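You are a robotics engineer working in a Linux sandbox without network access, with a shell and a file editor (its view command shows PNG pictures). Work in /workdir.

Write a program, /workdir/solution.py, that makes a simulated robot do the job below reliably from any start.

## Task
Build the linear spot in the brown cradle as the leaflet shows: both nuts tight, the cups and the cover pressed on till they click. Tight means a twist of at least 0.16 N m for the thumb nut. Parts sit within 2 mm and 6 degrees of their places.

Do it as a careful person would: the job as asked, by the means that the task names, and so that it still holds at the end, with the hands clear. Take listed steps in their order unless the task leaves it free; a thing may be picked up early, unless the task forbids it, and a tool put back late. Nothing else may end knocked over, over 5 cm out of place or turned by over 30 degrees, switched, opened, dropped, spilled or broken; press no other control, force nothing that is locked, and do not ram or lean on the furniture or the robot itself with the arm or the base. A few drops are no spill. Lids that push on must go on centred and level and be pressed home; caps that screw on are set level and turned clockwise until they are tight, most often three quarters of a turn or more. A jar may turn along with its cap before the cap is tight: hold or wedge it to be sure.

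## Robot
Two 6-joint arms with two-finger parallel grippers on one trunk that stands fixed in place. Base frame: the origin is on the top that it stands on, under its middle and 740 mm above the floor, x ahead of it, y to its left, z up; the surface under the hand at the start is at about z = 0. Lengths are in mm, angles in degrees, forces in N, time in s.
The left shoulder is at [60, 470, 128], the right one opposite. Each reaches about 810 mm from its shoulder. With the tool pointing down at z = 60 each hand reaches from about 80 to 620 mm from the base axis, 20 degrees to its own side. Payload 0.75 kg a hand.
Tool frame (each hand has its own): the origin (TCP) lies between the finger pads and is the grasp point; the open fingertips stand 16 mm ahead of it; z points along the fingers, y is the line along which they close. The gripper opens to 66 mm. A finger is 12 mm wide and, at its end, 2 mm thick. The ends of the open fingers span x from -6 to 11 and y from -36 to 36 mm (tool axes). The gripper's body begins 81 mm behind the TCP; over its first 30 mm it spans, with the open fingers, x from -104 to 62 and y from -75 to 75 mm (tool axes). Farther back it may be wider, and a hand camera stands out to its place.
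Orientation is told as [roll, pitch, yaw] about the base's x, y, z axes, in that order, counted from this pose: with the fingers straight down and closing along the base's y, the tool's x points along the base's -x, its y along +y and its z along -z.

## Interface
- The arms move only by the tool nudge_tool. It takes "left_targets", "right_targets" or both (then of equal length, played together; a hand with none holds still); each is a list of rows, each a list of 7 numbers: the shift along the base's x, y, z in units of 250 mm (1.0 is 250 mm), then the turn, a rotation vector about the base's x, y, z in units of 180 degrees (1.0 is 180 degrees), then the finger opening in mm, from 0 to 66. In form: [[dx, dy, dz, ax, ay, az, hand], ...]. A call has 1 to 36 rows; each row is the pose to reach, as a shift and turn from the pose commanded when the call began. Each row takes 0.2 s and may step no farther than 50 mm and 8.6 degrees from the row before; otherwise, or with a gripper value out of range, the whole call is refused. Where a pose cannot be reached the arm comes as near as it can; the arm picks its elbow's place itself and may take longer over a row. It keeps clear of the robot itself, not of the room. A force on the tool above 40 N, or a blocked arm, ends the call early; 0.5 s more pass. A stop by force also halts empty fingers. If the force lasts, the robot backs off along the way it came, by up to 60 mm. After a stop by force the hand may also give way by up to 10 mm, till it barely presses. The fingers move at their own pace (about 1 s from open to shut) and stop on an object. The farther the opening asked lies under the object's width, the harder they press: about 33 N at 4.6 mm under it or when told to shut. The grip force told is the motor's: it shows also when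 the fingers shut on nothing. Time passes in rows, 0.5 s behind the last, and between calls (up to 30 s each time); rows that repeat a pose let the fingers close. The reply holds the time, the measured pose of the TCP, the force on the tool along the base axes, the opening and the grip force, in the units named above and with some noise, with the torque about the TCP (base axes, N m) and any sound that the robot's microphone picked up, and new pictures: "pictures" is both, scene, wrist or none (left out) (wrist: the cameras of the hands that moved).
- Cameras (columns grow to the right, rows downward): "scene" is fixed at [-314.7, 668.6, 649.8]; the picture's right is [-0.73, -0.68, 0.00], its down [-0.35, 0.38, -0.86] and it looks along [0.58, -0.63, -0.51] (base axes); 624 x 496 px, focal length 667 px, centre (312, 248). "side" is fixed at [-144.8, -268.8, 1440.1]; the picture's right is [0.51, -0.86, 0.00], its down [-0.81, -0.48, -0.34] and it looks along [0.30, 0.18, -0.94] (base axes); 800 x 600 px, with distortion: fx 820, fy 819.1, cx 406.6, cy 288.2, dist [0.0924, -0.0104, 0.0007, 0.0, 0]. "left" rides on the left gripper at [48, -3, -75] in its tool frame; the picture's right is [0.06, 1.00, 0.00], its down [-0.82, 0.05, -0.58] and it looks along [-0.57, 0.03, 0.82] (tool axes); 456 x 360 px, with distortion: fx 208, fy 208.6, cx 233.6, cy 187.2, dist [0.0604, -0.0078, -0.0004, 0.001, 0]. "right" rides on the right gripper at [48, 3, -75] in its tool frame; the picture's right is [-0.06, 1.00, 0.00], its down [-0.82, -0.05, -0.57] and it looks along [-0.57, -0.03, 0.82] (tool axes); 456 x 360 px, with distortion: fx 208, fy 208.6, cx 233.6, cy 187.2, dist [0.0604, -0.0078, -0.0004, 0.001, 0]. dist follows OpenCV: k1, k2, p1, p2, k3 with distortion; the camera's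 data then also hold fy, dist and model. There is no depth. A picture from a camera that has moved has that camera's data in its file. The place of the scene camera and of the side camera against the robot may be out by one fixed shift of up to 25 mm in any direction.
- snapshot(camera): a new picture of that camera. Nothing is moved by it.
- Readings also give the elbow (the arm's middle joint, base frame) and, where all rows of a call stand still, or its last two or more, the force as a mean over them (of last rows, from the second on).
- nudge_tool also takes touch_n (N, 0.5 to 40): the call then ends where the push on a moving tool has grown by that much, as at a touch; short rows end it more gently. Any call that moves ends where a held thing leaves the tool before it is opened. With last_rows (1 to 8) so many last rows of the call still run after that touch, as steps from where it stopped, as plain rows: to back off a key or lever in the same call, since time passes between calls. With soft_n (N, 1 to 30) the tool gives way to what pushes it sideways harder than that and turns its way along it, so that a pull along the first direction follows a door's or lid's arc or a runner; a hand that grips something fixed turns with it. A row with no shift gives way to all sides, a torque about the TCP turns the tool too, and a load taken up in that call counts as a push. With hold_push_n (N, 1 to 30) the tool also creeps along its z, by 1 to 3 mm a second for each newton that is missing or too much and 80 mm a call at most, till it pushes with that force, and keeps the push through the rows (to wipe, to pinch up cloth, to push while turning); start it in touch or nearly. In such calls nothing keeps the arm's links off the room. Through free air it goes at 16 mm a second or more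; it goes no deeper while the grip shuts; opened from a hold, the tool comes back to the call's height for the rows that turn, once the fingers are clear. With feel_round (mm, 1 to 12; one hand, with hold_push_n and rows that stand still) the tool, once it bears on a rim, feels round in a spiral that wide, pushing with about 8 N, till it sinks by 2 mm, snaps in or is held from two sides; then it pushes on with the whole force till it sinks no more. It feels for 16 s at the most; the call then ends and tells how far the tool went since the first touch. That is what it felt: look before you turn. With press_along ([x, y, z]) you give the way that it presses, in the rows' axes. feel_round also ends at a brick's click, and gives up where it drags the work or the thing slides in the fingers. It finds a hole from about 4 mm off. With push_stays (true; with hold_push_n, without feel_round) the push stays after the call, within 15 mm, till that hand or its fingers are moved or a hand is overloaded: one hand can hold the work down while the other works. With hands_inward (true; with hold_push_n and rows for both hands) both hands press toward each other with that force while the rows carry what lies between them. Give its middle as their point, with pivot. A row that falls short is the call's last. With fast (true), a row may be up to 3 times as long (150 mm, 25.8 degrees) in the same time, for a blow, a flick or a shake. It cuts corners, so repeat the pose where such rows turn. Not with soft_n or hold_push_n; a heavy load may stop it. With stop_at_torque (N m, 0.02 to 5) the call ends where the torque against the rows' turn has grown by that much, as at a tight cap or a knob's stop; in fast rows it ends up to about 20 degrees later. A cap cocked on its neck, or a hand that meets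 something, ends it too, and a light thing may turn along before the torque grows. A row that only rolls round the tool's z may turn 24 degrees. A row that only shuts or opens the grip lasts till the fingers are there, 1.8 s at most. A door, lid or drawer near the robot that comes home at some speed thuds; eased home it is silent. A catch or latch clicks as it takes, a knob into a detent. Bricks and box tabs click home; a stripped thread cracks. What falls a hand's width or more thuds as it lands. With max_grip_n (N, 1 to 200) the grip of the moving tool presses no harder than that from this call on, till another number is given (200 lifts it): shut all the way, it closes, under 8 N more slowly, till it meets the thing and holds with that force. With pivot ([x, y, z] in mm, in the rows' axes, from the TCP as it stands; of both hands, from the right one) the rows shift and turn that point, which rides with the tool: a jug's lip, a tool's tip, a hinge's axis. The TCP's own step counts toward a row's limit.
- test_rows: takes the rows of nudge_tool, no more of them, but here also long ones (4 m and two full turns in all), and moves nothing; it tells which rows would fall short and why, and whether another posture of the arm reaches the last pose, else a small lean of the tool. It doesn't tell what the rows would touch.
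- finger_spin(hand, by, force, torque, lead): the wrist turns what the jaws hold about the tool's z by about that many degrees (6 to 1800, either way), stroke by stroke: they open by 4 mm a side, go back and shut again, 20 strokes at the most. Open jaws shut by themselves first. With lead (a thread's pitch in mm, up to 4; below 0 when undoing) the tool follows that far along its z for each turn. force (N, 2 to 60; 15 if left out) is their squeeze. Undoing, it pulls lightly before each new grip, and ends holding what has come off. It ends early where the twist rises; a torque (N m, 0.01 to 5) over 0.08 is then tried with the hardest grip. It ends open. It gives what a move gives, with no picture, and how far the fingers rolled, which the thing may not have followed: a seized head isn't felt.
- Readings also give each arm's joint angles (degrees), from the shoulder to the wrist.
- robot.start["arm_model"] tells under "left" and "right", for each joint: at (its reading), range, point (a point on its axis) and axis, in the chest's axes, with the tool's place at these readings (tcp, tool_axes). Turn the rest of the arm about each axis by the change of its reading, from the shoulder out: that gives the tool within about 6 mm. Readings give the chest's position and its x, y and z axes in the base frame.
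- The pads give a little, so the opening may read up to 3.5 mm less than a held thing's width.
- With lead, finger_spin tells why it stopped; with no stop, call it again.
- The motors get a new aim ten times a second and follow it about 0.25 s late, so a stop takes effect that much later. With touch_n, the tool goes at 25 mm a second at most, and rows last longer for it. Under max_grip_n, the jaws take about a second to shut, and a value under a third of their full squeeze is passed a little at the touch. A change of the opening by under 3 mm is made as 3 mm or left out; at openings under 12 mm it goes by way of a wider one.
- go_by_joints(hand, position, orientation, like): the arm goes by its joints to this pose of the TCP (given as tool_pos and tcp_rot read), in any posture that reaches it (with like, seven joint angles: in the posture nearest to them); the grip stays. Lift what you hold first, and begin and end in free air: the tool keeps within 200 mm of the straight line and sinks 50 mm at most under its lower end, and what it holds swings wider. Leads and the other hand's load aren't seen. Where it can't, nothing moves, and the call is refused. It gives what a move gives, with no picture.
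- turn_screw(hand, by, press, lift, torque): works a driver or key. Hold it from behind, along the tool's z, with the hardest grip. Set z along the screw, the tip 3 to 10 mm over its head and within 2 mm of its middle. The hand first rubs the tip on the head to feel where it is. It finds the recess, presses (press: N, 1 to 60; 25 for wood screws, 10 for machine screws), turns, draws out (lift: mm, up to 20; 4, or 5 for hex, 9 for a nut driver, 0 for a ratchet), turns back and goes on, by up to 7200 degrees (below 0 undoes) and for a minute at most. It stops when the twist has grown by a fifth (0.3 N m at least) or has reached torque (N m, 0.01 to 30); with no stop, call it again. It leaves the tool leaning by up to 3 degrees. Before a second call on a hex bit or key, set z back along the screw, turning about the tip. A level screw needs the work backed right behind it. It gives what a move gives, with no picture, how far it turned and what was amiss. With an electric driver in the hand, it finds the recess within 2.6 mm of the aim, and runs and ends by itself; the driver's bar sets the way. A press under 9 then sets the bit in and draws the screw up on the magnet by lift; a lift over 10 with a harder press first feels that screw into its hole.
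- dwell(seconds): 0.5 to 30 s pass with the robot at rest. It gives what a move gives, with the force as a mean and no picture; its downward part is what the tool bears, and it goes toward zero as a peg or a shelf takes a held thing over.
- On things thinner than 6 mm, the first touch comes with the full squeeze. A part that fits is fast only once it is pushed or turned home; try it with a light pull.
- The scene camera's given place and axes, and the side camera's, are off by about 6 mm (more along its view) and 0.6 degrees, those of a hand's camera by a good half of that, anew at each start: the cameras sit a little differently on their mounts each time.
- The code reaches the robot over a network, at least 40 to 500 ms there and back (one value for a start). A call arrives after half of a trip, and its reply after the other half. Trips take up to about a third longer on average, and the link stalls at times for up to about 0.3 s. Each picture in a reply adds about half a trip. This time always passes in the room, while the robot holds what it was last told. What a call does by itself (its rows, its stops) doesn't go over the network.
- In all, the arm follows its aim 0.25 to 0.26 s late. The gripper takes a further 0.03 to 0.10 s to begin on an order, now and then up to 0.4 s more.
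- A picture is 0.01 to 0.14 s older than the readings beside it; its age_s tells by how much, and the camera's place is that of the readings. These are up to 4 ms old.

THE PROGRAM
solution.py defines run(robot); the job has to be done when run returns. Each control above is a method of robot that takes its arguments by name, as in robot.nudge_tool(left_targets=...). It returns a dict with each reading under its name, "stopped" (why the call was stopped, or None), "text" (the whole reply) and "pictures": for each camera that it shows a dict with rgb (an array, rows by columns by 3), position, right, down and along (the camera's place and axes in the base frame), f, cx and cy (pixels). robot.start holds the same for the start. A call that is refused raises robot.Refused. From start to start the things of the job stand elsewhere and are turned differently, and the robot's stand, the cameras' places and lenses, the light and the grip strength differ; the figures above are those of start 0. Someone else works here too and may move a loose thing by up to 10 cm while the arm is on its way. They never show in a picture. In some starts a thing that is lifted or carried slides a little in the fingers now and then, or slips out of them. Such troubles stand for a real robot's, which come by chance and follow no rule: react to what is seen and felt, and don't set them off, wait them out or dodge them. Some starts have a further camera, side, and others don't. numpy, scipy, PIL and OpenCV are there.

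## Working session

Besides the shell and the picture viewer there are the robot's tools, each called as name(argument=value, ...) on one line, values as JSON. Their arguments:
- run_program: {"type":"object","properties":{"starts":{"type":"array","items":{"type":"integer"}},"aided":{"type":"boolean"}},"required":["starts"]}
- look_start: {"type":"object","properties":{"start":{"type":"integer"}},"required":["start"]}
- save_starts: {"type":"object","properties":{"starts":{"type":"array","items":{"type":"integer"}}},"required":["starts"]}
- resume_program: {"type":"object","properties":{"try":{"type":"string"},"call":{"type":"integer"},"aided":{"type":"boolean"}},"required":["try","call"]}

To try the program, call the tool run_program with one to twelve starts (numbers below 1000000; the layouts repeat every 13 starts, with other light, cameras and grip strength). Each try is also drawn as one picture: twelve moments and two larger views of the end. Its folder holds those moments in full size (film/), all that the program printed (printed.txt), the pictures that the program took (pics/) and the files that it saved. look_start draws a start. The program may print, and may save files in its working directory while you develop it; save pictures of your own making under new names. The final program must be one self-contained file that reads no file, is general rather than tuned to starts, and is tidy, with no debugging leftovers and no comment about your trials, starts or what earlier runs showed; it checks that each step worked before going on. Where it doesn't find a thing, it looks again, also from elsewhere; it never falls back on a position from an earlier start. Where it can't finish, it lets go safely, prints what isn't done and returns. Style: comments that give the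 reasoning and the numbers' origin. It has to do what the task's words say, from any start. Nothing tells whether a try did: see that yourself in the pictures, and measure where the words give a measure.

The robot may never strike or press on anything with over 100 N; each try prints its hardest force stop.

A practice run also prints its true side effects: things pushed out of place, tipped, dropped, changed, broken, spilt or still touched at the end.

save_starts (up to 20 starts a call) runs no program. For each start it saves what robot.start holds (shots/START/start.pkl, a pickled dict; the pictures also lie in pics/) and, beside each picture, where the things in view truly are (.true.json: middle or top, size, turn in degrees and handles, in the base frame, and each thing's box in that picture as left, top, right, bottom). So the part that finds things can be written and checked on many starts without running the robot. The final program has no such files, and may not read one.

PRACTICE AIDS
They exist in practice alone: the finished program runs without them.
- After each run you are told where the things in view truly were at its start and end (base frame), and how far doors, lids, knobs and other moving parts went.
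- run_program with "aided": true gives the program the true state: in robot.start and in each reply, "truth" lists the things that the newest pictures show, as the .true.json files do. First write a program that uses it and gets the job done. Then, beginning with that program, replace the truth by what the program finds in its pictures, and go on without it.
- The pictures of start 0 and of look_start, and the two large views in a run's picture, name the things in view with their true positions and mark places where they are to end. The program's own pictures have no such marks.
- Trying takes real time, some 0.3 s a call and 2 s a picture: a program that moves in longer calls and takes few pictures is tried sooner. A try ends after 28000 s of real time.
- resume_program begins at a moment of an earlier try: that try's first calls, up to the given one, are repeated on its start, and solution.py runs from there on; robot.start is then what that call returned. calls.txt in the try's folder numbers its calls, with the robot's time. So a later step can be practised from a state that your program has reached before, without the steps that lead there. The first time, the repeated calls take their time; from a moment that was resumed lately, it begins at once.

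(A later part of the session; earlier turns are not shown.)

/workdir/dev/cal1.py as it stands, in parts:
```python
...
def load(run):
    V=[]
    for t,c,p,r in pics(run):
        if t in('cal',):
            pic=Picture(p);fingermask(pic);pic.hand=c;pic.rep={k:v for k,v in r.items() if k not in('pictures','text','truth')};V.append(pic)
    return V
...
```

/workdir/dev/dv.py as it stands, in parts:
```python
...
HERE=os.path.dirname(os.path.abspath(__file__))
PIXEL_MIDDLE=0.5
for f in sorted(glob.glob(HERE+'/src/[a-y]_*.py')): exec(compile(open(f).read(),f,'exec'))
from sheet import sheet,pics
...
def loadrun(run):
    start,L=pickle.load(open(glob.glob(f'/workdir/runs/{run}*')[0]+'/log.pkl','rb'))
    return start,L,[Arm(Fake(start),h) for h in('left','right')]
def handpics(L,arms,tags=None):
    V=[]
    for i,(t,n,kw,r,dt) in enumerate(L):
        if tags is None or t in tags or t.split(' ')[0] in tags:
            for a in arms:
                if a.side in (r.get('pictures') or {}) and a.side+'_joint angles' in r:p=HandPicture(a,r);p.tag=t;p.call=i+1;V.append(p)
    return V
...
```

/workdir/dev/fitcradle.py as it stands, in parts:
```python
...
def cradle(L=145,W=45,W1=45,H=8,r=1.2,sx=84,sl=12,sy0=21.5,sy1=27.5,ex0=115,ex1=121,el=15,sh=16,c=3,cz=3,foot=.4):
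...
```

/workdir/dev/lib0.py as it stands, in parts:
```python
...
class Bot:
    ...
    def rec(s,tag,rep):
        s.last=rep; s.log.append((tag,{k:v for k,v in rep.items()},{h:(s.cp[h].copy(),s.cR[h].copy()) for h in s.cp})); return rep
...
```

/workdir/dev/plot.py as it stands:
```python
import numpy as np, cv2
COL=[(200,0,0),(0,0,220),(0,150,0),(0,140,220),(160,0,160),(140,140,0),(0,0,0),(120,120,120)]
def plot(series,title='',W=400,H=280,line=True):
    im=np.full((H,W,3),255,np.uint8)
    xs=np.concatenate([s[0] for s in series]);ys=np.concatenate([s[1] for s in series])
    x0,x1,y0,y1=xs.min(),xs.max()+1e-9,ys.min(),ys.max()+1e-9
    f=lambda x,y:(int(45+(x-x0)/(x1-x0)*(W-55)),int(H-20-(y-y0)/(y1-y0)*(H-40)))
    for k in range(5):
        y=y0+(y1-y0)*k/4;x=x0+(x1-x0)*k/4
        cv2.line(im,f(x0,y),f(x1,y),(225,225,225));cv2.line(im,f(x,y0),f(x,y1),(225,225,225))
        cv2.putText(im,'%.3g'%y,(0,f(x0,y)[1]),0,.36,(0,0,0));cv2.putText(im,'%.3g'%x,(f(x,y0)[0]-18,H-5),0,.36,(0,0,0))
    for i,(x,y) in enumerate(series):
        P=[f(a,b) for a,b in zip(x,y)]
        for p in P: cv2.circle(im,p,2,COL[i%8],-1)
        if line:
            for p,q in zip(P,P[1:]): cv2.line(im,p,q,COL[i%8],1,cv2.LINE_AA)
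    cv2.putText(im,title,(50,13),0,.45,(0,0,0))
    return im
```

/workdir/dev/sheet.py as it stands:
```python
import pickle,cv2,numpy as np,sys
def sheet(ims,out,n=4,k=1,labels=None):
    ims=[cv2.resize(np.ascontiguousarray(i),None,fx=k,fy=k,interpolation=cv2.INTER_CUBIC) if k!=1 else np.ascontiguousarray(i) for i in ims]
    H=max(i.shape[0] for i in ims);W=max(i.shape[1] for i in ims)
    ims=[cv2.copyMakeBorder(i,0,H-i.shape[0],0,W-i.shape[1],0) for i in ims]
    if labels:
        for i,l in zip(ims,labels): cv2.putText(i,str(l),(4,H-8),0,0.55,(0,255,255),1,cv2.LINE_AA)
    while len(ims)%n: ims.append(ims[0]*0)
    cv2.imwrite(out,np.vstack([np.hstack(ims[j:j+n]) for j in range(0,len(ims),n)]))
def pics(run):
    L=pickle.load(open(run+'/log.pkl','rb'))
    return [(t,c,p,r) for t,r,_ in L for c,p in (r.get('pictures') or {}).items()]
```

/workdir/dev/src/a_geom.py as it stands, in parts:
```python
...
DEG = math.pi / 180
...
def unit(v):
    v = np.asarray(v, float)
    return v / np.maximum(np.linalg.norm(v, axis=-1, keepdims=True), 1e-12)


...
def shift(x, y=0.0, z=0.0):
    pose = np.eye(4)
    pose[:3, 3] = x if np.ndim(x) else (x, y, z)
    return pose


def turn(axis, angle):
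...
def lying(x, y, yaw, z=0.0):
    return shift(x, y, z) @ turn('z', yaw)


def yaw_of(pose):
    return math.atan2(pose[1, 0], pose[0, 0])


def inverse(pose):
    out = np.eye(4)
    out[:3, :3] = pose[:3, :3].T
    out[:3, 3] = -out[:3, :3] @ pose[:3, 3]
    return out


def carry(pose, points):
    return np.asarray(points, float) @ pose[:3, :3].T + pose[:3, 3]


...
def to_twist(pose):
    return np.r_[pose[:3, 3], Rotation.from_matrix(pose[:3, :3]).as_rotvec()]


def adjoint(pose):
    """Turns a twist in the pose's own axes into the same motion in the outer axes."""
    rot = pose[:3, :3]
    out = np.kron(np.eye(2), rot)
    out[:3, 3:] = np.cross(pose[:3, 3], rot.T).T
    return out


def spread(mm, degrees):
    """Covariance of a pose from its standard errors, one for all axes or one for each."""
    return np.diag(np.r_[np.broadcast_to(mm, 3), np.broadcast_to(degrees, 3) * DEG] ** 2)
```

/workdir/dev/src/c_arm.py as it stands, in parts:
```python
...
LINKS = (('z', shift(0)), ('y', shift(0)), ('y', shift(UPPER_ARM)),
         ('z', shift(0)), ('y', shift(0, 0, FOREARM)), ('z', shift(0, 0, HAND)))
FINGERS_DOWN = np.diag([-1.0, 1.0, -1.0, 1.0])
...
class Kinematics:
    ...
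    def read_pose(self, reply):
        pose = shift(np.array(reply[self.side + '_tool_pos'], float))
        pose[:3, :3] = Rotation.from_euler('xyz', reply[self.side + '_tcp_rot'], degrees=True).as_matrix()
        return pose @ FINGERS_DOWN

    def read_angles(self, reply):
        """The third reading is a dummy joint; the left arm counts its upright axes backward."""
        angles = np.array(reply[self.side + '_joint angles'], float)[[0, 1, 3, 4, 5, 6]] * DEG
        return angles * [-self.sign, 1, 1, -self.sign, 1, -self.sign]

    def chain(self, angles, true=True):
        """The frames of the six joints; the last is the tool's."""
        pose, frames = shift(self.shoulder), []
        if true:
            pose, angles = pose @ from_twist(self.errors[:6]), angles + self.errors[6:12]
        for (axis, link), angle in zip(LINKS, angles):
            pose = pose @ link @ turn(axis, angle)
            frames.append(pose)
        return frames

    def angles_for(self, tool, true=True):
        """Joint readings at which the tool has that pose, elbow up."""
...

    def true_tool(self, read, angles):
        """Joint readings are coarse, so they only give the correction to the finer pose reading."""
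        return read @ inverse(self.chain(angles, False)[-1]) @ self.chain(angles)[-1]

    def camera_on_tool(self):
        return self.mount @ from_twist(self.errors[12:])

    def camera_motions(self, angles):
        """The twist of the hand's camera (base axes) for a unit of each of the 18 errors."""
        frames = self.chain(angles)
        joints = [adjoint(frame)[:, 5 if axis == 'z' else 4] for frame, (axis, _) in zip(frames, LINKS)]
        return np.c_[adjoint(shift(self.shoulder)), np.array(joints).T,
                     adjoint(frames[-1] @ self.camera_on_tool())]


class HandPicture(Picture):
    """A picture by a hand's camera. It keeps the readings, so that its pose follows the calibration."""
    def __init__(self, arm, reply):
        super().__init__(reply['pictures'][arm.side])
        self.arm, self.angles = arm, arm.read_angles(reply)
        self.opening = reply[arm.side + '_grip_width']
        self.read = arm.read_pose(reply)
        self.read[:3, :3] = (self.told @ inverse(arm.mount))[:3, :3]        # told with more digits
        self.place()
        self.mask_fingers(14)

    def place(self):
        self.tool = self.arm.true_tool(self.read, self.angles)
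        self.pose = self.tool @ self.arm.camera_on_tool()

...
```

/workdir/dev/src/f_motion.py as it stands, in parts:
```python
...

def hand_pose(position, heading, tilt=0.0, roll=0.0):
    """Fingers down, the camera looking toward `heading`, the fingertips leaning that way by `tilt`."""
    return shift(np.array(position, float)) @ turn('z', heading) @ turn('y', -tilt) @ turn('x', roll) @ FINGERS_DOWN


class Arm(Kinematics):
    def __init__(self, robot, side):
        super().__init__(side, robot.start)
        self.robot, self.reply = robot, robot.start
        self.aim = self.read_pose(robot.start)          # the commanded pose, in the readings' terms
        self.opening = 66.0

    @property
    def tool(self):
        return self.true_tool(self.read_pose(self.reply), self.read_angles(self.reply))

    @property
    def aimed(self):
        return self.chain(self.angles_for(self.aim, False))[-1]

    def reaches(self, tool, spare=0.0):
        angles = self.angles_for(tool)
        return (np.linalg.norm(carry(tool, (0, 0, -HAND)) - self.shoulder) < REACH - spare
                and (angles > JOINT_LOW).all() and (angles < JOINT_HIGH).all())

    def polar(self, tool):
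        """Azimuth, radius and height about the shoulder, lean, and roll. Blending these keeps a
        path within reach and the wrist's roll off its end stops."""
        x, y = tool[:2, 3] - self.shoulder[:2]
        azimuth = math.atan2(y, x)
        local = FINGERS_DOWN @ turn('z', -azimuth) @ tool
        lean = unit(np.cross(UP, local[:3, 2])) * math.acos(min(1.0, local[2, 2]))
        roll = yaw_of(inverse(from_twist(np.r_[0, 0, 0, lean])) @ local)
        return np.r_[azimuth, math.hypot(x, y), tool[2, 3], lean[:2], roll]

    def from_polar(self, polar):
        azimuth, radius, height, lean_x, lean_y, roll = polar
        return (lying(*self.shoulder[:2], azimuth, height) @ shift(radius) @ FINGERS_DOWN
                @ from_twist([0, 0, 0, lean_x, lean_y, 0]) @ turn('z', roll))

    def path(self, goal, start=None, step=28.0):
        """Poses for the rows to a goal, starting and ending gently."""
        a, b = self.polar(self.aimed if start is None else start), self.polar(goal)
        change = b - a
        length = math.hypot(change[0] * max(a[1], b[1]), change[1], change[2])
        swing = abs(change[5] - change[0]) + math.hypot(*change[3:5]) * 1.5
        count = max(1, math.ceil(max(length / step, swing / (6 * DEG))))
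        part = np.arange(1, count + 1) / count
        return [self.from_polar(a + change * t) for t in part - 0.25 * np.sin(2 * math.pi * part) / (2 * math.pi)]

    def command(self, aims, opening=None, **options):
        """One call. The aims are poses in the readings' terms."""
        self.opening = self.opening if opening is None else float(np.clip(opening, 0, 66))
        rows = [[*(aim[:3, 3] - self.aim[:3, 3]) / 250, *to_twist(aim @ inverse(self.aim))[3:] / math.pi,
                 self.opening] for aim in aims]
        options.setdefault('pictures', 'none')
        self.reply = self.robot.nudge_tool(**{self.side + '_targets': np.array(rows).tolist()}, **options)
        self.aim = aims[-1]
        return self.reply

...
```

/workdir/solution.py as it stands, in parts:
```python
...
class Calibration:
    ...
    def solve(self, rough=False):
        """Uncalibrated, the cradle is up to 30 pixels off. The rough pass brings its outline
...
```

run_program(starts=[0,4])

```text
start 0: the program ran to its end; ended at 218 s after 146 calls; force stops 0; side effects: none; picture: runs/009_start0/film.png
truly, at the start (base frame, mm): heat sink middle [77.0, 219.0, 27.0], turned 77.0 degrees; copper bar middle [220.0, 327.0, 2.0], turned -98.0 degrees; led strip middle [362.0, 295.0, 15.0], turned -90.0 degrees; lens carrier middle [450.0, 237.0, 4.0], turned 155.0 degrees; spring clip middle [563.0, -363.0, 8.0], turned 99.0 degrees; spring clip middle [292.0, -386.0, 8.0], turned -79.0 degrees; cell lens middle [113.0, -3.0, 8.0], turned -161.0 degrees; cell lens middle [256.0, -12.0, 8.0], turned -151.0 degrees; cell lens middle [467.0, -465.0, 8.0], turned 14.0 degrees; cell lens middle [462.0, 24.0, 8.0], turned -163.0 degrees; thumb nut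 middle [268.0, 160.0, 7.0], turned 98.0 degrees; thumb nut middle [434.0, 72.0, 7.0], turned 114.0 degrees; glare cup middle [491.0, -43.0, 10.0], turned -69.0 degrees; glare cup middle [385.0, -164.0, 10.0], turned -94.0 degrees; glare cup middle [219.0, -342.0, 10.0], turned 174.0 degrees; glare cup middle [325.0, -279.0, 10.0], turned 169.0 degrees
truly, at the end (base frame, mm): heat sink middle [77.0, 219.0, 27.0], turned 77.0 degrees; copper bar middle [220.0, 327.0, 2.0], turned -98.0 degrees; led strip middle [362.0, 295.0, 15.0], turned -90.0 degrees; lens carrier middle [450.0, 237.0, 4.0], turned 155.0 degrees; spring clip middle [563.0, -363.0, 8.0], turned 99.0 degrees; spring clip middle [292.0, -386.0, 8.0], turned -79.0 degrees; cell lens middle [113.0, -3.0, 8.0], turned -161.0 degrees; cell lens middle [256.0, -12.0, 8.0], turned -151.0 degrees; cell lens middle [467.0, -465.0, 8.0], turned 14.0 degrees; cell lens middle [462.0, 24.0, 8.0], turned -163.0 degrees; thumb nut middle [268.0, 160.0, 7.0], turned 98.0 degrees; thumb nut middle [434.0, 72.0, 7.0], turned 114.0 degrees; glare cup middle [491.0, -43.0, 10.0], turned -69.0 degrees; glare cup middle [385.0, -164.0, 10.0], turned -94.0 degrees; glare cup middle [219.0, -342.0, 10.0], turned 174.0 degrees; glare cup middle [325.0, -279.0, 10.0], turned 169.0 degrees
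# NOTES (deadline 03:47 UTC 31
t: 3.4
left_tool_pos: [320.9, 469.6, 215.8]
left_tcp_rot: [0.1, 1.1, -0.1]
left_wrist_force: [3.9, -0.5, 2.1]
left_wrist_torque: [0.01, 0.01, 0.08]
left_grip_width: 66.0
left_gripper_force: 0.1
left_joint angles: [0.2, -17.7, 0.0, 110.9, -0.1, 88.0, 0.1]
left_elbow: [25.1, 470.0, 431.9]
right_tool_pos: [321.2, -468.5, 216.6]
right_tcp_rot: [0.2, 0.9, 0.0]
right_wrist_force: [3.5, -0.5, 1.2]
right_wrist_torque: [0.03, 0.02, -0.04]
right_grip_width: 66.0
right_gripper_force: 0.0
right_joint angles: [0.2, -17.9, 0.0, 110.8, 0.2, 87.9, 0.1]
right_elbow: [25.1, -470.0, 432.0]
chest position: [-0.0, -0.2, 127.9]
chest axes: [[1.0, -0.0001, 0.0], [0.0001, 1.0, 0.0], [0.0, 0.0, 1.0]]

start 4: the program ran to its end; ended at 239 s after 146 calls; force stops 0; side effects: none; picture: runs/009_start4/film.png
truly, at the start (base frame, mm): heat sink middle [226.0, 335.0, 27.0], turned -105.0 degrees; copper bar middle [321.0, 235.0, 16.0], turned -90.0 degrees; led strip middle [401.0, 264.0, 15.0], turned -91.0 degrees; lens carrier middle [500.0, 313.0, 4.0], turned -102.0 degrees; spring clip middle [253.0, -377.0, 8.0], turned -1.0 degrees; spring clip middle [464.0, -104.0, 8.0], turned 70.0 degrees; cell lens middle [302.0, -10.0, 8.0], turned 168.0 degrees; cell lens middle [437.0, -248.0, 8.0], turned 100.0 degrees; thumb nut middle [421.0, 97.0, 7.0], turned -96.0 degrees; thumb nut middle [173.0, 66.0, 7.0], turned 63.0 degrees; glare cup middle [248.0, -15.0, 10.0], turned 3.0 degrees; glare cup middle [308.0, -152.0, 10.0], turned 172.0 degrees; glare cup middle [324.0, -280.0, 10.0], turned -151.0 degrees; glare cup middle [462.0, -448.0, 10.0], turned -99.0 degrees; glare cup middle [452.0, -517.0, 10.0], turned -70.0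 degrees; spot cover middle [596.0, -340.0, 19.0], turned 20.0 degrees
truly, at the end (base frame, mm): heat sink middle [226.0, 335.0, 27.0], turned -105.0 degrees; copper bar middle [321.0, 235.0, 16.0], turned -90.0 degrees; led strip middle [401.0, 264.0, 15.0], turned -91.0 degrees; lens carrier middle [500.0, 313.0, 4.0], turned -102.0 degrees; spring clip middle [253.0, -377.0, 8.0], turned -1.0 degrees; spring clip middle [464.0, -104.0, 8.0], turned 70.0 degrees; cell lens middle [302.0, -10.0, 8.0], turned 168.0 degrees; cell lens middle [437.0, -248.0, 8.0], turned 100.0 degrees; cell lens middle [232.0, -558.0, 8.0], turned -134.0 degrees; thumb nut middle [421.0, 97.0, 7.0], turned -96.0 degrees; thumb nut middle [173.0, 66.0, 7.0], turned 63.0 degrees; glare cup middle [248.0, -15.0, 10.0], turned 3.0 degrees; glare cup middle [308.0, -152.0, 10.0], turned 172.0 degrees; glare cup middle [324.0, -280.0, 10.0], turned -151.0 degrees; glare cup middle [462.0, -448.0, 10.0], turned -99.0 degrees; glare cup middle [452.0, -517.0, 10.0], turned -70.0 degrees
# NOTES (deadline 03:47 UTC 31
t: 4.1
left_tool_pos: [320.6, 469.4, 214.8]
left_tcp_rot: [0.2, 1.1, -0.1]
left_wrist_force: [2.4, -0.8, 0.5]
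left_wrist_torque: [-0.01, 0.08, 0.04]
left_grip_width: 65.9
left_gripper_force: 0.0
left_joint angles: [0.3, -17.8, 0.0, 111.1, -0.2, 87.8, 0.2]
left_elbow: [25.0, 470.0, 432.0]
right_tool_pos: [320.9, -469.0, 215.5]
right_tcp_rot: [-0.2, 1.0, 0.1]
right_wrist_force: [3.2, -0.6, 1.5]
right_wrist_torque: [-0.03, 0.04, -0.01]
right_grip_width: 65.9
right_gripper_force: 0.1
right_joint angles: [0.4, -17.8, 0.0, 111.0, -0.2, 87.9, 0.3]
right_elbow: [24.9, -470.1, 432.2]
chest position: [0.0, -0.1, 127.8]
chest axes: [[1.0, 0.0, 0.0], [0.0, 1.0, 0.0], [0.0, 0.0, 1.0]]
```

```bash
cd /workdir/dev && cat > t.py <<'E'
from dv import *
from plot import plot
ims=[]
for s in(0,4):
    D=pickle.load(open(f'../runs/009_start{s}/id.pkl','rb'))
    for j in range(6):
        ims.append(plot([(np.array([(d[2]-d[1])[j]/DEG for d in D if d[0]==h]),np.array([(d[3]-d[1])[j]/DEG for d in D if d[0]==h])) for h in('left','right')],f's{s} j{j}',W=310,H=260,line=False))
sheet(ims,'v/a.png',6);print(np.mean([d[4] for d in D]))
E
OMP_NUM_THREADS=1 python t.py
```

```text
1.527142857142857
```

View /workdir/dev/v/a.png

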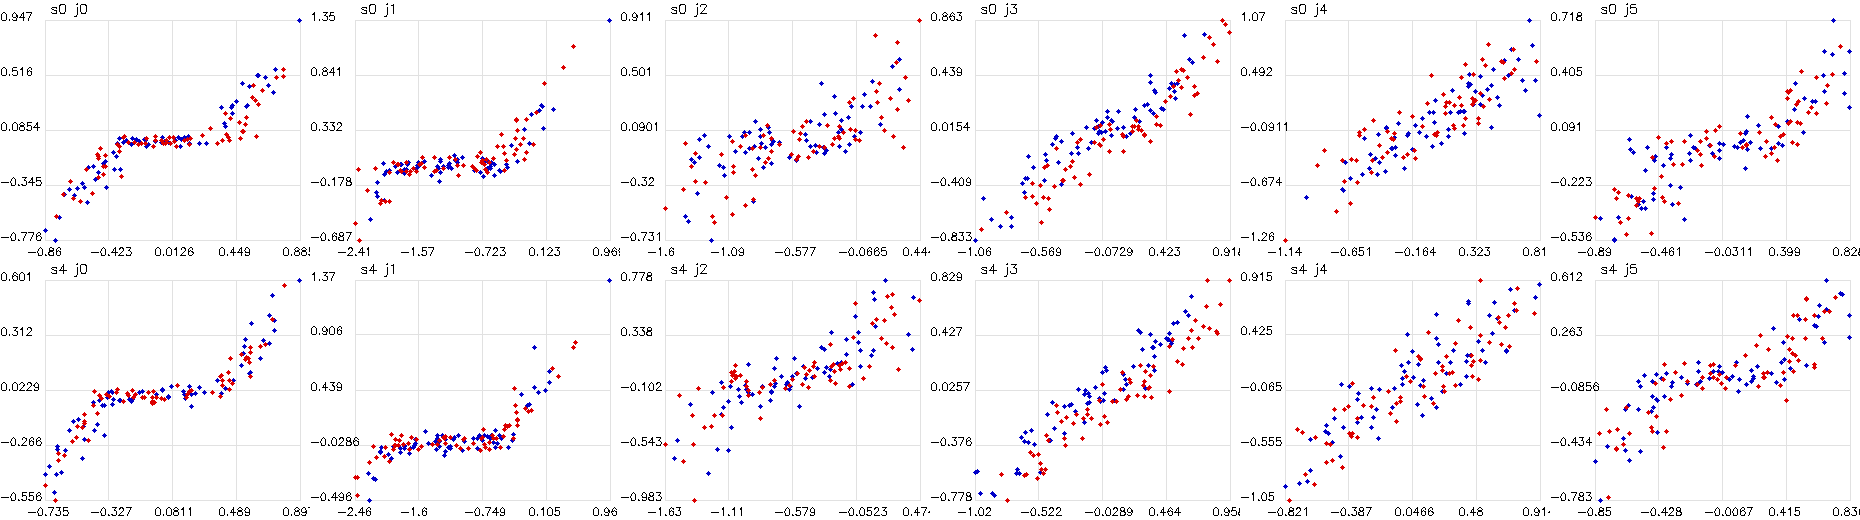

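```bash
cd /workdir/dev
python - <<'E'
s=open('src/c_arm.py').read()
a=s.index("    def read_angles(self, reply):");b=s.index("    def chain(")
s=s[:a]+'''    def read_angles(self, reply, pose=None):
        """The joint readings are rounded to 0.1 degree, so the finer pose reading sharpens them.
        The third reading is a dummy joint; the left arm counts its upright axes backward."""
        angles = np.array(reply[self.side + '_joint angles'], float)[[0, 1, 3, 4, 5, 6]] * DEG
        angles = angles * [-self.sign, 1, 1, -self.sign, 1, -self.sign]
        frames = self.chain(angles, False)
        gap = difference(self.read_pose(reply) if pose is None else pose, frames[-1])
        slopes = self.motions(frames, frames[-1][:3, 3])
        weighted = slopes.T @ np.linalg.inv(spread(0.1, 0.05))
        return angles + np.linalg.solve(weighted @ slopes + np.eye(6) / (0.05 * DEG) ** 2, weighted @ gap)

'''+s[b:]
a=s.index("    def true_tool(");b=s.index("    def camera_on_tool")
s=s[:a]+'''    @staticmethod
    def motions(frames, point):
        """For a unit of each joint (columns): the shift of a point on the hand, and the turn."""
        axes = np.array([frame[:3, 2 if axis == 'z' else 1] for frame, (axis, _) in zip(frames, LINKS)])
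        return np.c_[np.cross(axes, point - np.array(frames)[:, :3, 3]), axes].T

'''+s[b:]
s=s.replace("""        joints = [adjoint(frame)[:, 5 if axis == 'z' else 4] for frame, (axis, _) in zip(frames, LINKS)]
        return np.c_[adjoint(shift(self.shoulder)), np.array(joints).T,""","""        return np.c_[adjoint(shift(self.shoulder)), self.motions(frames, np.zeros(3)),""")
s=s.replace("""        self.arm, self.angles = arm, arm.read_angles(reply)
        self.opening = reply[arm.side + '_grip_width']
        self.read = arm.read_pose(reply)
        self.read[:3, :3] = (self.told @ inverse(arm.mount))[:3, :3]        # told with more digits
""","""        read = arm.read_pose(reply)
        read[:3, :3] = (self.told @ inverse(arm.mount))[:3, :3]             # told with more digits
        self.arm, self.angles = arm, arm.read_angles(reply, read)
        self.opening = reply[arm.side + '_grip_width']
""")
s=s.replace("self.tool = self.arm.true_tool(self.read, self.angles)","self.tool = self.arm.chain(self.angles)[-1]")
open('src/c_arm.py','w').write(s)
s=open('src/a_geom.py').read()
s=s.replace('''def adjoint(pose):''','''def difference(a, b):
    """The shift of the origin and the turn, in the outer axes, that take pose b to pose a."""
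    return np.r_[a[:3, 3] - b[:3, 3], to_twist(a @ inverse(b))[3:]]


def adjoint(pose):''')
open('src/a_geom.py','w').write(s)
s=open('src/f_motion.py').read()
a=s.index("class Arm(Kinematics):");b=s.index("    def reaches(")
s=s[:a]+'''class Arm(Kinematics):
    """Each joint is a spring between command and link, with dry friction. So a command is the
    wanted angle, plus the spring's stretch under gravity and any wanted push, plus the friction's
    dead band in the way of travel."""

    def __init__(self, robot, side):
        super().__init__(side, robot.start)
        self.robot, self.reply = robot, robot.start
        self.aim = self.read_pose(robot.start)          # the commanded pose, in the readings' terms
        self.opening = 66.0
        self.load = 0.0                                 # N, the weight of what the hand holds
        self.trim = np.zeros(6)                         # what the gravity model has been found to miss

    @property
    def angles(self):
        return self.read_angles(self.reply)

    @property
    def tool(self):
        return self.chain(self.angles)[-1]

    @property
    def width(self):
        return self.reply[self.side + '_grip_width']

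    def stretch(self, angles, force, point=(0, 0, 0)):
        """How far the commands must lead for the hand to exert a force at a point (tool axes)."""
        frames = self.chain(angles)
        return force @ self.motions(frames, carry(frames[-1], point))[:3] / STIFFNESS

    def sag(self, angles):
        frames = self.chain(angles)
        places = (frames[2][:3, 3], frames[4][:3, 3], carry(frames[5], (-10, 0, -120)), frames[5][:3, 3])
        torque = sum(weight * self.motions(frames, place)[2] * (np.arange(6) < joints)
                     for weight, place, joints in zip((*WEIGHTS, self.load), places, (2, 4, 6, 6)))
        return torque / STIFFNESS

    def rest(self, angles):
        """The command under which the arm stays where it is."""
        return angles + self.sag(angles) + self.trim

    def band(self, angles):
        return BAND + BAND_PER_SAG * np.abs(self.sag(angles))

'''+s[b:]
s=s.replace("self.polar(self.aimed if start is None else start)","self.polar(self.tool if start is None else start)")
a=s.index("    def command(")
s=s[:a]+'''    def command(self, commands, opening=None, **options):
        """One call, with a row for each set of joint commands."""
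        self.opening = self.opening if opening is None else float(np.clip(opening, 0, 66))
        aims = [self.chain(angles, False)[-1] for angles in commands] or [self.aim]
        rows = [[*difference(aim, self.aim) / np.repeat((250, math.pi), 3), self.opening] for aim in aims]
        options.setdefault('pictures', 'none')
        self.reply = self.robot.nudge_tool(**{self.side + '_targets': np.array(rows).tolist()}, **options)
        self.aim = aims[-1]
        return self.reply

    def reset(self, tool):
        """Rows are relative, and the command is not told. Only this move sets it outright."""
        self.aim = self.chain(self.rest(self.angles_for(tool)), False)[-1]
        orientation = Rotation.from_matrix((self.aim @ FINGERS_DOWN)[:3, :3]).as_euler('xyz', degrees=True)
        self.reply = self.robot.go_by_joints(hand=self.side, position=self.aim[:3, 3].tolist(),
                                             orientation=orientation.tolist())

    def follow(self, poses, opening=None, **options):
        """The arm trails by 0.25 s, so the last pose is held for two more rows. Then the lead is
        taken back, or the joints would creep on by it."""
        before, lead, commands = self.angles, np.zeros(6), []
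        for pose in poses:
            angles = self.angles_for(pose)
            lead = np.clip(lead + 5 * (angles - before), -self.band(angles), self.band(angles))
            commands.append(self.rest(angles) + lead)
            before = angles
        commands += [commands[-1]] * 2 + [self.rest(before)]
        while len(commands) > 36:
            if self.command(commands[:30], opening)['stopped']:
                return self.reply
            commands = commands[30:]
        return self.command(commands, opening, **options)

    def go(self, goal, opening=None, step=28.0, **options):
        return self.follow(self.path(goal, step=step), opening, **options)

    def look(self):
        """A row that stands still brings the joint readings with the picture; a snapshot does not."""
        return HandPicture(self, self.command([], pictures='wrist'))

    def grip(self, opening, **options):
        self.command([], opening, **options)
        return self.width

    def settle(self, goal, within=0.3, point=(0, 0, 0), tries=10, twist=1.0):
        """Brings a point of the hand over its place in the goal, at any height near it: the
        shoulder, which has most friction, is left to the descent. The wrist's dead bands are only
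        0.5 mm wide at the fingers, so the last 2 mm are taken by leaning the hand (0.3 degrees a mm)."""
        target = goal @ shift(np.array(point, float))
        for _ in range(tries):
            angles = self.angles
            frames = self.chain(angles)
            here = frames[-1] @ shift(np.array(point, float))
            gap, slopes = difference(target, here), self.motions(frames, here[:3, 3])
            exact = np.linalg.solve(slopes, gap)
            gap = gap - slopes[:, 1] * gap[2] / slopes[2, 1]
            lean = math.hypot(*gap[3:5])
            if math.hypot(*gap[:2]) < within and lean < 1.0 * DEG and abs(gap[5]) < twist * DEG:
                return True
            change = np.zeros(6)
            for joint, limit in ((0, 0.2), (2, 0.45)):
                change[joint] = exact[joint] * (abs(exact[joint]) > limit * DEG)
            rows, joints = [0, 1, 2, 5], [1, 3, 4, 5]
            change[joints] = np.linalg.solve(slopes[np.ix_(rows, joints)], (gap - slopes @ change)[rows])
            change[1] = 0
            lead = np.clip(change * 8, -self.band(angles), self.band(angles))
            self.command([self.rest(angles + change) + lead * part for part in (0.6, 1, 1, 1, 0)])
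            self.trace.append((gap, change, self.angles - angles))
        return False
'''
s=s.replace('''

def hand_pose''','''STIFFNESS = np.array([43, 265, 227, 10, 37, 10.4]) * 1000.0     # N mm for a radian of lead
WEIGHTS = (5.0, 3.2, 4.3)       # N that the motors leave uncarried at elbow, wrist and hand
BAND = np.array([0.27, 0.35, 0.25, 0.13, 0.10, 0.28]) * DEG
BAND_PER_SAG = np.array([0, 0.3, 0.2, 0, 0, 0])


def hand_pose''',1)
s=s.replace("        self.opening = 66.0\n","        self.opening = 66.0\n        self.trace = []\n",1)
open('src/f_motion.py','w').write(s)
E
cat > mk.sh <<'E'
#!/bin/bash
cd /workdir/dev; cat src/[a-z]_*.py > sol.py; [ -n "$1" ] && cat h0.py $1 > ../solution.py; python -m pyflakes sol.py 2>/dev/null; true
E
cat > h0.py <<'E'
import sys; sys.path.insert(0,'/workdir/dev')
from sol import *
from rec import *
E
cat > rec.py <<'E'
import pickle, time as _time, glob, numpy as np, traceback, io
np.set_printoptions(suppress=True, precision=2, linewidth=170)
class Rec:
    """Wraps the robot: logs every call, saves checkpoints."""
    def __init__(s, robot, base=0):
        s._r = robot; s.start = robot.start; s.Refused = robot.Refused; s.log = []; s.tag = ''; s.base = base; s.first = dict(robot.start)
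    def __getattr__(s, name):
        if name.startswith('_'): raise AttributeError(name)
        f = getattr(s._r, name)
        def call(**kw):
            t = _time.time()
            try: rep = f(**kw)
            except s.Refused as e:
                print('REFUSED', s.n, name, e); raise
            s.log.append((s.tag, name, kw, dict(rep), _time.time() - t))
            if rep.get('stopped'): print('STOP', s.n, s.tag, rep['stopped'])
            odd = {k: v for k, v in rep.items() if k not in s.first and k not in ('stopped', 'pictures', 'text') and 'allow a turn' not in k}
            if odd: print('  #', s.n, odd)
            return rep
        return call
    @property
    def n(s): return s.base + len(s.log)
    def save(s): pickle.dump((s.first, s.log, s.base), open('log.pkl', 'wb'))
    def keep(s, name, state):
        class P(pickle.Pickler):
            def persistent_id(self, o): return 'robot' if o is s else None
        with open(f'ck_{name}.pkl', 'wb') as f: P(f).dump((s.n, s.first, state))
        print('CHECKPOINT', name, s.n)
def restore(robot, run, name):
    R = Rec(robot)
    class U(pickle.Unpickler):
        def persistent_load(self, p): return R
    R.base, R.first, state = U(open(glob.glob(f'/workdir/runs/{run}*')[0] + f'/ck_{name}.pkl', 'rb')).load()
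    return R, state
E
python - <<'E'
s=open('/workdir/dev/dv.py').read()
s=s.replace("for f in sorted(glob.glob(HERE+'/src/[a-y]_*.py')): exec(compile(open(f).read(),f,'exec'))","os.system(HERE+'/mk.sh')\nfrom sol import *\nimport rec")
s=s.replace("""    start,L=pickle.load(open(glob.glob(f'/workdir/runs/{run}*')[0]+'/log.pkl','rb'))
""","""    start,L,*base=pickle.load(open(glob.glob(f'/workdir/runs/{run}*')[0]+'/log.pkl','rb'))
    L=[('','',{},{},0)]*(base[0] if base else 0)+L
""")
s+='''class Dummy:
    start={};Refused=Exception
def ck(run,name):return rec.restore(Dummy(),run,name)[1]
'''
open('/workdir/dev/dv.py','w').write(s)
E
cat > e7.py <<'E'
def run(robot):
    R=Rec(robot);arms=[Arm(R,h) for h in('left','right')];moves=[]
    def park(a): a.go(a.from_polar([0,260,220,0,0,0]))
    def go(a,T):
        q0=a.angles;a.go(T);moves.append((a.side,q0,a.angles_for(T),a.angles,a.sag(a.angles)))
    for a in arms:a.reset(a.from_polar([0,260,220,0,0,0]))
    R.tag='survey';V=[]
    for a in arms:
        for r,azs in((270,(35,0,-35,-70,-100)),(490,(-72,-50,-28,-6))):
            for az in azs:
                az=az*DEG*a.sign
                go(a,hand_pose((a.shoulder[0]+r*math.cos(az),a.shoulder[1]+r*math.sin(az),200),az,-15*DEG));V.append(a.look())
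        park(a)
    rng=np.random.default_rng(1);R.tag='cal'
    for a in arms:
        P=[]
        while len(P)<10:
            T=hand_pose((0,0,0),-a.sign*(60+rng.uniform(-110,110))*DEG,rng.uniform(-10,35)*DEG,rng.uniform(-20,20)*DEG)
            cam=T@a.mount;T[:3,3]=np.array([350,-10+a.sign*rng.uniform(0,70),10])-carry(cam,unit((0,-.35,1))*rng.uniform(160,240))
            if a.reaches(T) and T[2,3]>80 and T[0,3]<420:P.append(T)
        for T in sorted(P,key=lambda T:a.polar(T)[5]):go(a,T);V.append(a.look())
        R.tag='settle'
        for k in range(5):
            T=hand_pose((350,a.sign*rng.uniform(30,130),70),-a.sign*90*DEG,10*DEG);go(a,shift(0,0,30)@T);go(a,T);a.trace=[]
            ok=a.settle(T,.25,twist=.2);moves.append(('s',ok,a.trace))
        R.tag='cal'
        park(a)
    cal=Calibration(arms,lying(355,-10,90*DEG));cal.pictures=V;print(cal.solve(True),cal.cradle[:2,3],yaw_of(cal.cradle)/DEG)
    R.keep('cal',cal);pickle.dump(moves,open('moves.pkl','wb'));R.save()
E
./mk.sh e7.py; cat > t.py <<'E'
from dv import *
start,L,arms=loadrun('008_start0')
cal=Calibration(arms,lying(335,-18,90*DEG));cal.pictures=handpics(L,arms);print(cal.solve(True),cal.cradle[:3,3])
class F2(Fake):
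    def nudge_tool(s,**k):return start
    def go_by_joints(s,**k):print(k);return start
a=Arm(F2(start),'left');a.reset(a.from_polar([0,260,220,0,0,0]));T=hand_pose((340,30,110),-90*DEG,8*DEG);a.go(T);print(a.sag(a.angles_for(T))/DEG,a.settle(T,tries=1));a.look()
E
OMP_NUM_THREADS=1 python t.py
```

```text
0.9927186548985694 [329.08 -12.96   0.  ]
{'hand': 'left', 'position': [321.69979629889906, 470.0, 224.81313573828479], 'orientation': [0.0, -1.032836281139589, 0.0]}
[ 0.   -1.04 -0.58 -0.29 -0.11  0.  ] False
```

run_program(starts=[0,1,2,3,4,5,6,7,8,9,10,11])

```text
start 0: the program ran to its end; ended at 333 s after 184 calls; force stops 0; side effects: none; picture: runs/010_start0/film.png
truly, at the start (base frame, mm): heat sink middle [77.0, 219.0, 27.0], turned 77.0 degrees; copper bar middle [220.0, 327.0, 2.0], turned -98.0 degrees; led strip middle [362.0, 295.0, 15.0], turned -90.0 degrees; lens carrier middle [450.0, 237.0, 4.0], turned 155.0 degrees; spring clip middle [563.0, -363.0, 8.0], turned 99.0 degrees; spring clip middle [292.0, -386.0, 8.0], turned -79.0 degrees; cell lens middle [113.0, -3.0, 8.0], turned -161.0 degrees; cell lens middle [256.0, -12.0, 8.0], turned -151.0 degrees; cell lens middle [467.0, -465.0, 8.0], turned 14.0 degrees; cell lens middle [462.0, 24.0, 8.0], turned -163.0 degrees; thumb nut middle [268.0, 160.0, 7.0], turned 98.0 degrees; thumb nut middle [434.0, 72.0, 7.0], turned 114.0 degrees; glare cup middle [491.0, -43.0, 10.0], turned -69.0 degrees; glare cup middle [385.0, -164.0, 10.0], turned -94.0 degrees; glare cup middle [219.0, -342.0, 10.0], turned 174.0 degrees; glare cup middle [325.0, -279.0, 10.0], turned 169.0 degrees
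truly, at the end (base frame, mm): heat sink middle [77.0, 219.0, 27.0], turned 77.0 degrees; copper bar middle [220.0, 327.0, 2.0], turned -98.0 degrees; led strip middle [362.0, 295.0, 15.0], turned -90.0 degrees; lens carrier middle [450.0, 237.0, 4.0], turned 155.0 degrees; spring clip middle [563.0, -363.0, 8.0], turned 99.0 degrees; spring clip middle [292.0, -386.0, 8.0], turned -79.0 degrees; cell lens middle [113.0, -3.0, 8.0], turned -161.0 degrees; cell lens middle [50.0, -170.0, 8.0], turned -163.0 degrees; cell lens middle [256.0, -12.0, 8.0], turned -151.0 degrees; cell lens middle [467.0, -465.0, 8.0], turned 14.0 degrees; thumb nut middle [268.0, 160.0, 7.0], turned 98.0 degrees; thumb nut middle [434.0, 72.0, 7.0], turned 114.0 degrees; glare cup middle [491.0, -43.0, 10.0], turned -69.0 degrees; glare cup middle [385.0, -164.0, 10.0], turned -94.0 degrees; glare cup middle [219.0, -342.0, 10.0], turned 174.0 degrees; glare cup middle [325.0, -279.0, 10.0], turned 169.0 degrees
4, -1.5]}
  # 27 {'left_mean force': [-0.15, 0.23, -0.46], 'right_mean force': [0.43, 0.7, 0.74]}
  # 29 {'left_mean force': [0.01, 0.08, -0.45], 'right_mean force': [0.79, 1.36, 0.37]}
  # 31 {'left_mean force': [-0.36, 0.14, 0.21], 'right_mean force': [0.12, -0.37, 0.11]}
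  # 33 {'left_mean force': [0.11, 0.04, -0.12], 'right_mean force': [0.49, 1.3, -1.15]}
  # 35 {'left_mean force': [0.31, 0.11, -0.62], 'right_mean force': [-1.19, -2.05, -2.61]}
  # 37 {'left_mean force': [0.0, -0.19, -0.04], 'right_mean force': [6.07, 3.11, 2.06]}
  # 39 {'left_mean force': [-0.19, 0.22, -0.31], 'right_mean force': [-1.1, -0.06, -2.81]}
  # 42 {'left_mean force': [-1.02, 0.68, -0.47], 'right_mean force': [0.01, 0.09, -0.07]}
  # 44 {'left_mean force': [-0.31, 0.5, -0.76], 'right_mean force': [-0.16, -0.17, -0.02]}
  # 46 {'left_mean force': [0.48, -0.7, -0.02], 'right_mean force': [0.22, 0.08, -0.08]}
  # 48 {'left_mean force': [1.67, -1.85, -0.11], 'right_mean force': [-0.1, 0.0, 0.03]}
  # 50 {'left_mean force': [0.64, -0.63, -0.1], 'right_mean force': [0.37, 0.01, -0.27]}
  # 52 {'left_mean force': [-3.29, 3.27, -1.04], 'right_mean force': [-0.13, 0.07, 0.17]}
  # 54 {'left_mean force': [2.61, -2.52, 0.98], 'right_mean force': [0.17, 0.42, 0.38]}
  # 56 {'left_mean force': [3.5, -4.42, 1.7], 'right_mean force': [-0.13, 0.3, 0.16]}
  # 58 {'left_mean force': [2.65, -2.36, 0.13], 'right_mean force': [-0.22, 0.17, -0.26]}
  # 60 {'left_mean force': [0.4, -2.22, -0.19], 'right_mean force': [-0.13, -0.43, -0.12]}
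  # 105 {'left_mean force': [-0.38, -0.39, -0.27], 'right_mean force': [3.05, 3.18, 0.85]}
  # 107 {'left_mean force': [-0.58, 0.23, 0.04], 'right_mean force': [-1.87, -3.37, -1.17]}
  # 109 {'left_mean force': [-0.47, 0.08, 0.08], 'right_mean force': [0.39, 0.59, -0.29]}
  # 111 {'left_mean force': [-0.74, 0.0, -0.05], 'right_mean force': [-4.12, -5.67, -1.9]}
  # 113 {'left_mean force': [-0.45, -0.39, -0.18], 'right_mean force': [0.9, 1.55, -0.26]}
  # 115 {'left_mean force': [0.1, 0.06, -0.22], 'right_mean force': [0.49, 0.19, -0.1]}
  # 117 {'left_mean force': [-0.15, -0.03, 0.11], 'right_mean force': [-4.15, -4.51, -1.87]}
  # 119 {'left_mean force': [-0.74, 0.25, 0.0], 'right_mean force': [0.02, -0.47, -0.4]}
  # 121 {'left_mean force': [-0.11, 0.24, 0.07], 'right_mean force': [-2.58, -4.1, -1.73]}
  # 123 {'left_mean force': [-0.04, 0.05, 0.28], 'right_mean force': [0.42, 0.82, 0.12]}
0.99189550314857 [329.49 -12.63] 89.75881167377042
CHECKPOINT cal 184

start 1: the program ran to its end; ended at 391 s after 194 calls; force stops 0; side effects: none; picture: runs/010_start1/film.png
truly, at the start (base frame, mm): heat sink middle [288.0, 321.0, 27.0], turned -94.0 degrees; copper bar middle [361.0, 331.0, 16.0], turned -90.0 degrees; led strip middle [425.0, 351.0, 15.0], turned -84.0 degrees; lens carrier middle [607.0, 379.0, 4.0], turned -32.0 degrees; spring clip middle [425.0, -201.0, 8.0], turned -13.0 degrees; spring clip middle [320.0, -368.0, 8.0], turned 84.0 degrees; cell lens middle [233.0, 182.0, 8.0], turned 94.0 degrees; cell lens middle [507.0, -7.0, 8.0], turned -1.0 degrees; cell lens middle [283.0, -288.0, 8.0], turned 68.0 degrees; thumb nut middle [434.0, 199.0, 7.0], turned 26.0 degrees; thumb nut middle [526.0, 261.0, 7.0], turned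 -23.0 degrees; glare cup middle [180.0, -369.0, 10.0], turned -158.0 degrees; glare cup middle [284.0, -12.0, 10.0], turned 89.0 degrees; glare cup middle [272.0, -171.0, 10.0], turned -103.0 degrees; glare cup middle [521.0, -147.0, 10.0], turned -116.0 degrees; glare cup middle [424.0, -118.0, 10.0], turned 136.0 degrees
truly, at the end (base frame, mm): heat sink middle [288.0, 321.0, 27.0], turned -94.0 degrees; copper bar middle [361.0, 331.0, 16.0], turned -90.0 degrees; led strip middle [425.0, 351.0, 15.0], turned -84.0 degrees; lens carrier middle [607.0, 379.0, 4.0], turned -32.0 degrees; spring clip middle [425.0, -201.0, 8.0], turned -13.0 degrees; spring clip middle [320.0, -368.0, 8.0], turned 84.0 degrees; cell lens middle [233.0, 182.0, 8.0], turned 94.0 degrees; cell lens middle [283.0, -288.0, 8.0], turned 68.0 degrees; cell lens middle [214.0, -199.0, 8.0], turned -176.0 degrees; thumb nut middle [434.0, 199.0, 7.0], turned 26.0 degrees; thumb nut middle [526.0, 261.0, 7.0], turned -23.0 degrees; glare cup middle [180.0, -369.0, 10.0], turned -158.0 degrees; glare cup middle [284.0, -12.0, 10.0], turned 89.0 degrees; glare cup middle [272.0, -171.0, 10.0], turned -103.0 degrees; glare cup middle [521.0, -147.0, 10.0], turned -116.0 degrees; glare cup middle [424.0, -118.0, 10.0], turned 136.0 degrees

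  # 27 {'left_mean force': [0.34, -0.29, -0.14], 'right_mean force': [-0.87, -0.97, -1.48]}
  # 29 {'left_mean force': [-0.01, -0.38, -0.05], 'right_mean force': [-0.16, -0.16, -0.32]}
  # 31 {'left_mean force': [0.21, -0.09, -0.16], 'right_mean force': [-0.03, 1.05, -0.07]}
  # 33 {'left_mean force': [0.11, -0.37, -0.25], 'right_mean force': [0.26, -1.7, -3.84]}
  # 35 {'left_mean force': [0.01, -0.06, -0.08], 'right_mean force': [-7.11, -8.37, -7.43]}
  # 37 {'left_mean force': [0.37, 0.05, -0.07], 'right_mean force': [1.0, 0.1, -2.6]}
  # 39 {'left_mean force': [0.0, 0.01, -0.08], 'right_mean force': [4.93, 0.52, -1.97]}
  # 42 {'left_mean force': [-0.7, 0.52, -0.75], 'right_mean force': [0.95, -0.32, 0.93]}
  # 44 {'left_mean force': [-1.9, 4.22, -1.62], 'right_mean force': [1.06, -0.3, 0.55]}
  # 46 {'left_mean force': [-0.32, 0.62, -0.77], 'right_mean force': [0.8, -0.24, 0.91]}
  # 48 {'left_mean force': [2.21, -1.22, -0.1], 'right_mean force': [-1.2, -0.47, -1.04]}
  # 50 {'left_mean force': [0.3, -0.12, -0.47], 'right_mean force': [-0.93, -0.03, -0.55]}
  # 52 {'left_mean force': [-1.93, 1.76, -1.18], 'right_mean force': [-0.86, -0.28, -0.4]}
  # 54 {'left_mean force': [0.94, -1.15, 0.37], 'right_mean force': [-0.73, -0.24, -0.47]}
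  # 56 {'left_mean force': [1.2, -1.13, 0.0], 'right_mean force': [-0.81, -0.28, -0.4]}
  # 58 {'left_mean force': [-2.88, 3.31, -0.97], 'right_mean force': [-0.7, 0.08, 0.09]}
  # 60 {'left_mean force': [-1.61, 3.14, -0.84], 'right_mean force': [-0.31, -0.17, 0.11]}
  # 123 {'left_mean force': [0.19, -0.14, 0.46], 'right_mean force': [-0.14, 0.1, 0.55]}
  # 125 {'left_mean force': [0.29, 0.13, 0.32], 'right_mean force': [2.52, 4.62, 0.57]}
  # 127 {'left_mean force': [0.17, -0.05, 0.26], 'right_mean force': [1.27, 0.58, -0.24]}
  # 129 {'left_mean force': [0.0, 0.19, 0.12], 'right_mean force': [-3.0, -4.49, -1.95]}
  # 131 {'left_mean force': [0.19, -0.11, -0.07], 'right_mean force': [0.23, -0.25, -0.3]}
  # 133 {'left_mean force': [-0.12, 0.09, 0.03], 'right_mean force': [1.06, 1.12, 0.57]}
  # 135 {'left_mean force': [0.1, 0.4, 0.34], 'right_mean force': [-2.69, -3.21, -1.74]}
  # 137 {'left_mean force': [0.02, 0.27, 0.11], 'right_mean force': [0.56, 0.81, -0.81]}
  # 139 {'left_mean force': [0.01, 0.13, 0.04], 'right_mean force': [-1.5, -2.12, -0.33]}
  # 141 {'left_mean force': [0.06, -0.08, -0.11], 'right_mean force': [-0.78, -2.14, -1.06]}
0.21032380623434938 [355.34 -10.54] 89.33953343361375
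CHECKPOINT cal 194

start 2: the program ran to its end; ended at 349 s after 196 calls; force stops 0; side effects: none; picture: runs/010_start2/film.png
truly, at the start (base frame, mm): heat sink middle [194.0, 326.0, 27.0], turned 81.0 degrees; copper bar middle [355.0, 270.0, 16.0], turned -86.0 degrees; led strip middle [529.0, 175.0, 1.0], turned -92.0 degrees; lens carrier middle [258.0, 0.0, 4.0], turned -65.0 degrees; spring clip middle [378.0, -574.0, 8.0], turned -58.0 degrees; spring clip middle [634.0, -286.0, 8.0], turned -109.0 degrees; cell lens middle [239.0, -336.0, 8.0], turned 153.0 degrees; cell lens middle [468.0, -94.0, 8.0], turned 17.0 degrees; cell lens middle [191.0, -363.0, 8.0], turned 123.0 degrees; cell lens middle [384.0, -417.0, 8.0], turned 13.0 degrees; thumb nut middle [109.0, 21.0, 7.0], turned -9.0 degrees; thumb nut middle [362.0, -231.0, 7.0], turned -157.0 degrees; glare cup middle [321.0, -492.0, 10.0], turned 60.0 degrees; glare cup middle [224.0, -151.0, 10.0], turned -17.0 degrees; glare cup middle [349.0, -315.0, 10.0], turned 75.0 degrees; glare cup middle [244.0, -384.0, 10.0], turned 9.0 degrees
truly, at the end (base frame, mm): heat sink middle [194.0, 326.0, 27.0], turned 81.0 degrees; copper bar middle [355.0, 270.0, 16.0], turned -86.0 degrees; led strip middle [529.0, 175.0, 1.0], turned -92.0 degrees; lens carrier middle [258.0, 0.0, 4.0], turned -65.0 degrees; spring clip middle [378.0, -574.0, 8.0], turned -58.0 degrees; spring clip middle [634.0, -286.0, 8.0], turned -109.0 degrees; cell lens middle [239.0, -336.0, 8.0], turned 153.0 degrees; cell lens middle [468.0, -94.0, 8.0], turned 17.0 degrees; cell lens middle [191.0, -363.0, 8.0], turned 123.0 degrees; cell lens middle [384.0, -417.0, 8.0], turned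 13.0 degrees; thumb nut middle [109.0, 21.0, 7.0], turned -9.0 degrees; thumb nut middle [362.0, -231.0, 7.0], turned -157.0 degrees; glare cup middle [321.0, -492.0, 10.0], turned 60.0 degrees; glare cup middle [224.0, -151.0, 10.0], turned -17.0 degrees; glare cup middle [349.0, -315.0, 10.0], turned 75.0 degrees; glare cup middle [244.0, -384.0, 10.0], turned 9.0 degrees
 [0.35, 0.24, 0.15]}
  # 27 {'left_mean force': [1.56, 0.59, 0.48], 'right_mean force': [0.29, 0.68, 0.3]}
  # 29 {'left_mean force': [1.02, 0.19, 0.66], 'right_mean force': [0.32, -0.03, -0.62]}
  # 31 {'left_mean force': [0.96, 0.02, 0.46], 'right_mean force': [0.19, -1.22, -0.69]}
  # 33 {'left_mean force': [0.83, 0.45, 0.12], 'right_mean force': [-1.18, -3.63, -1.42]}
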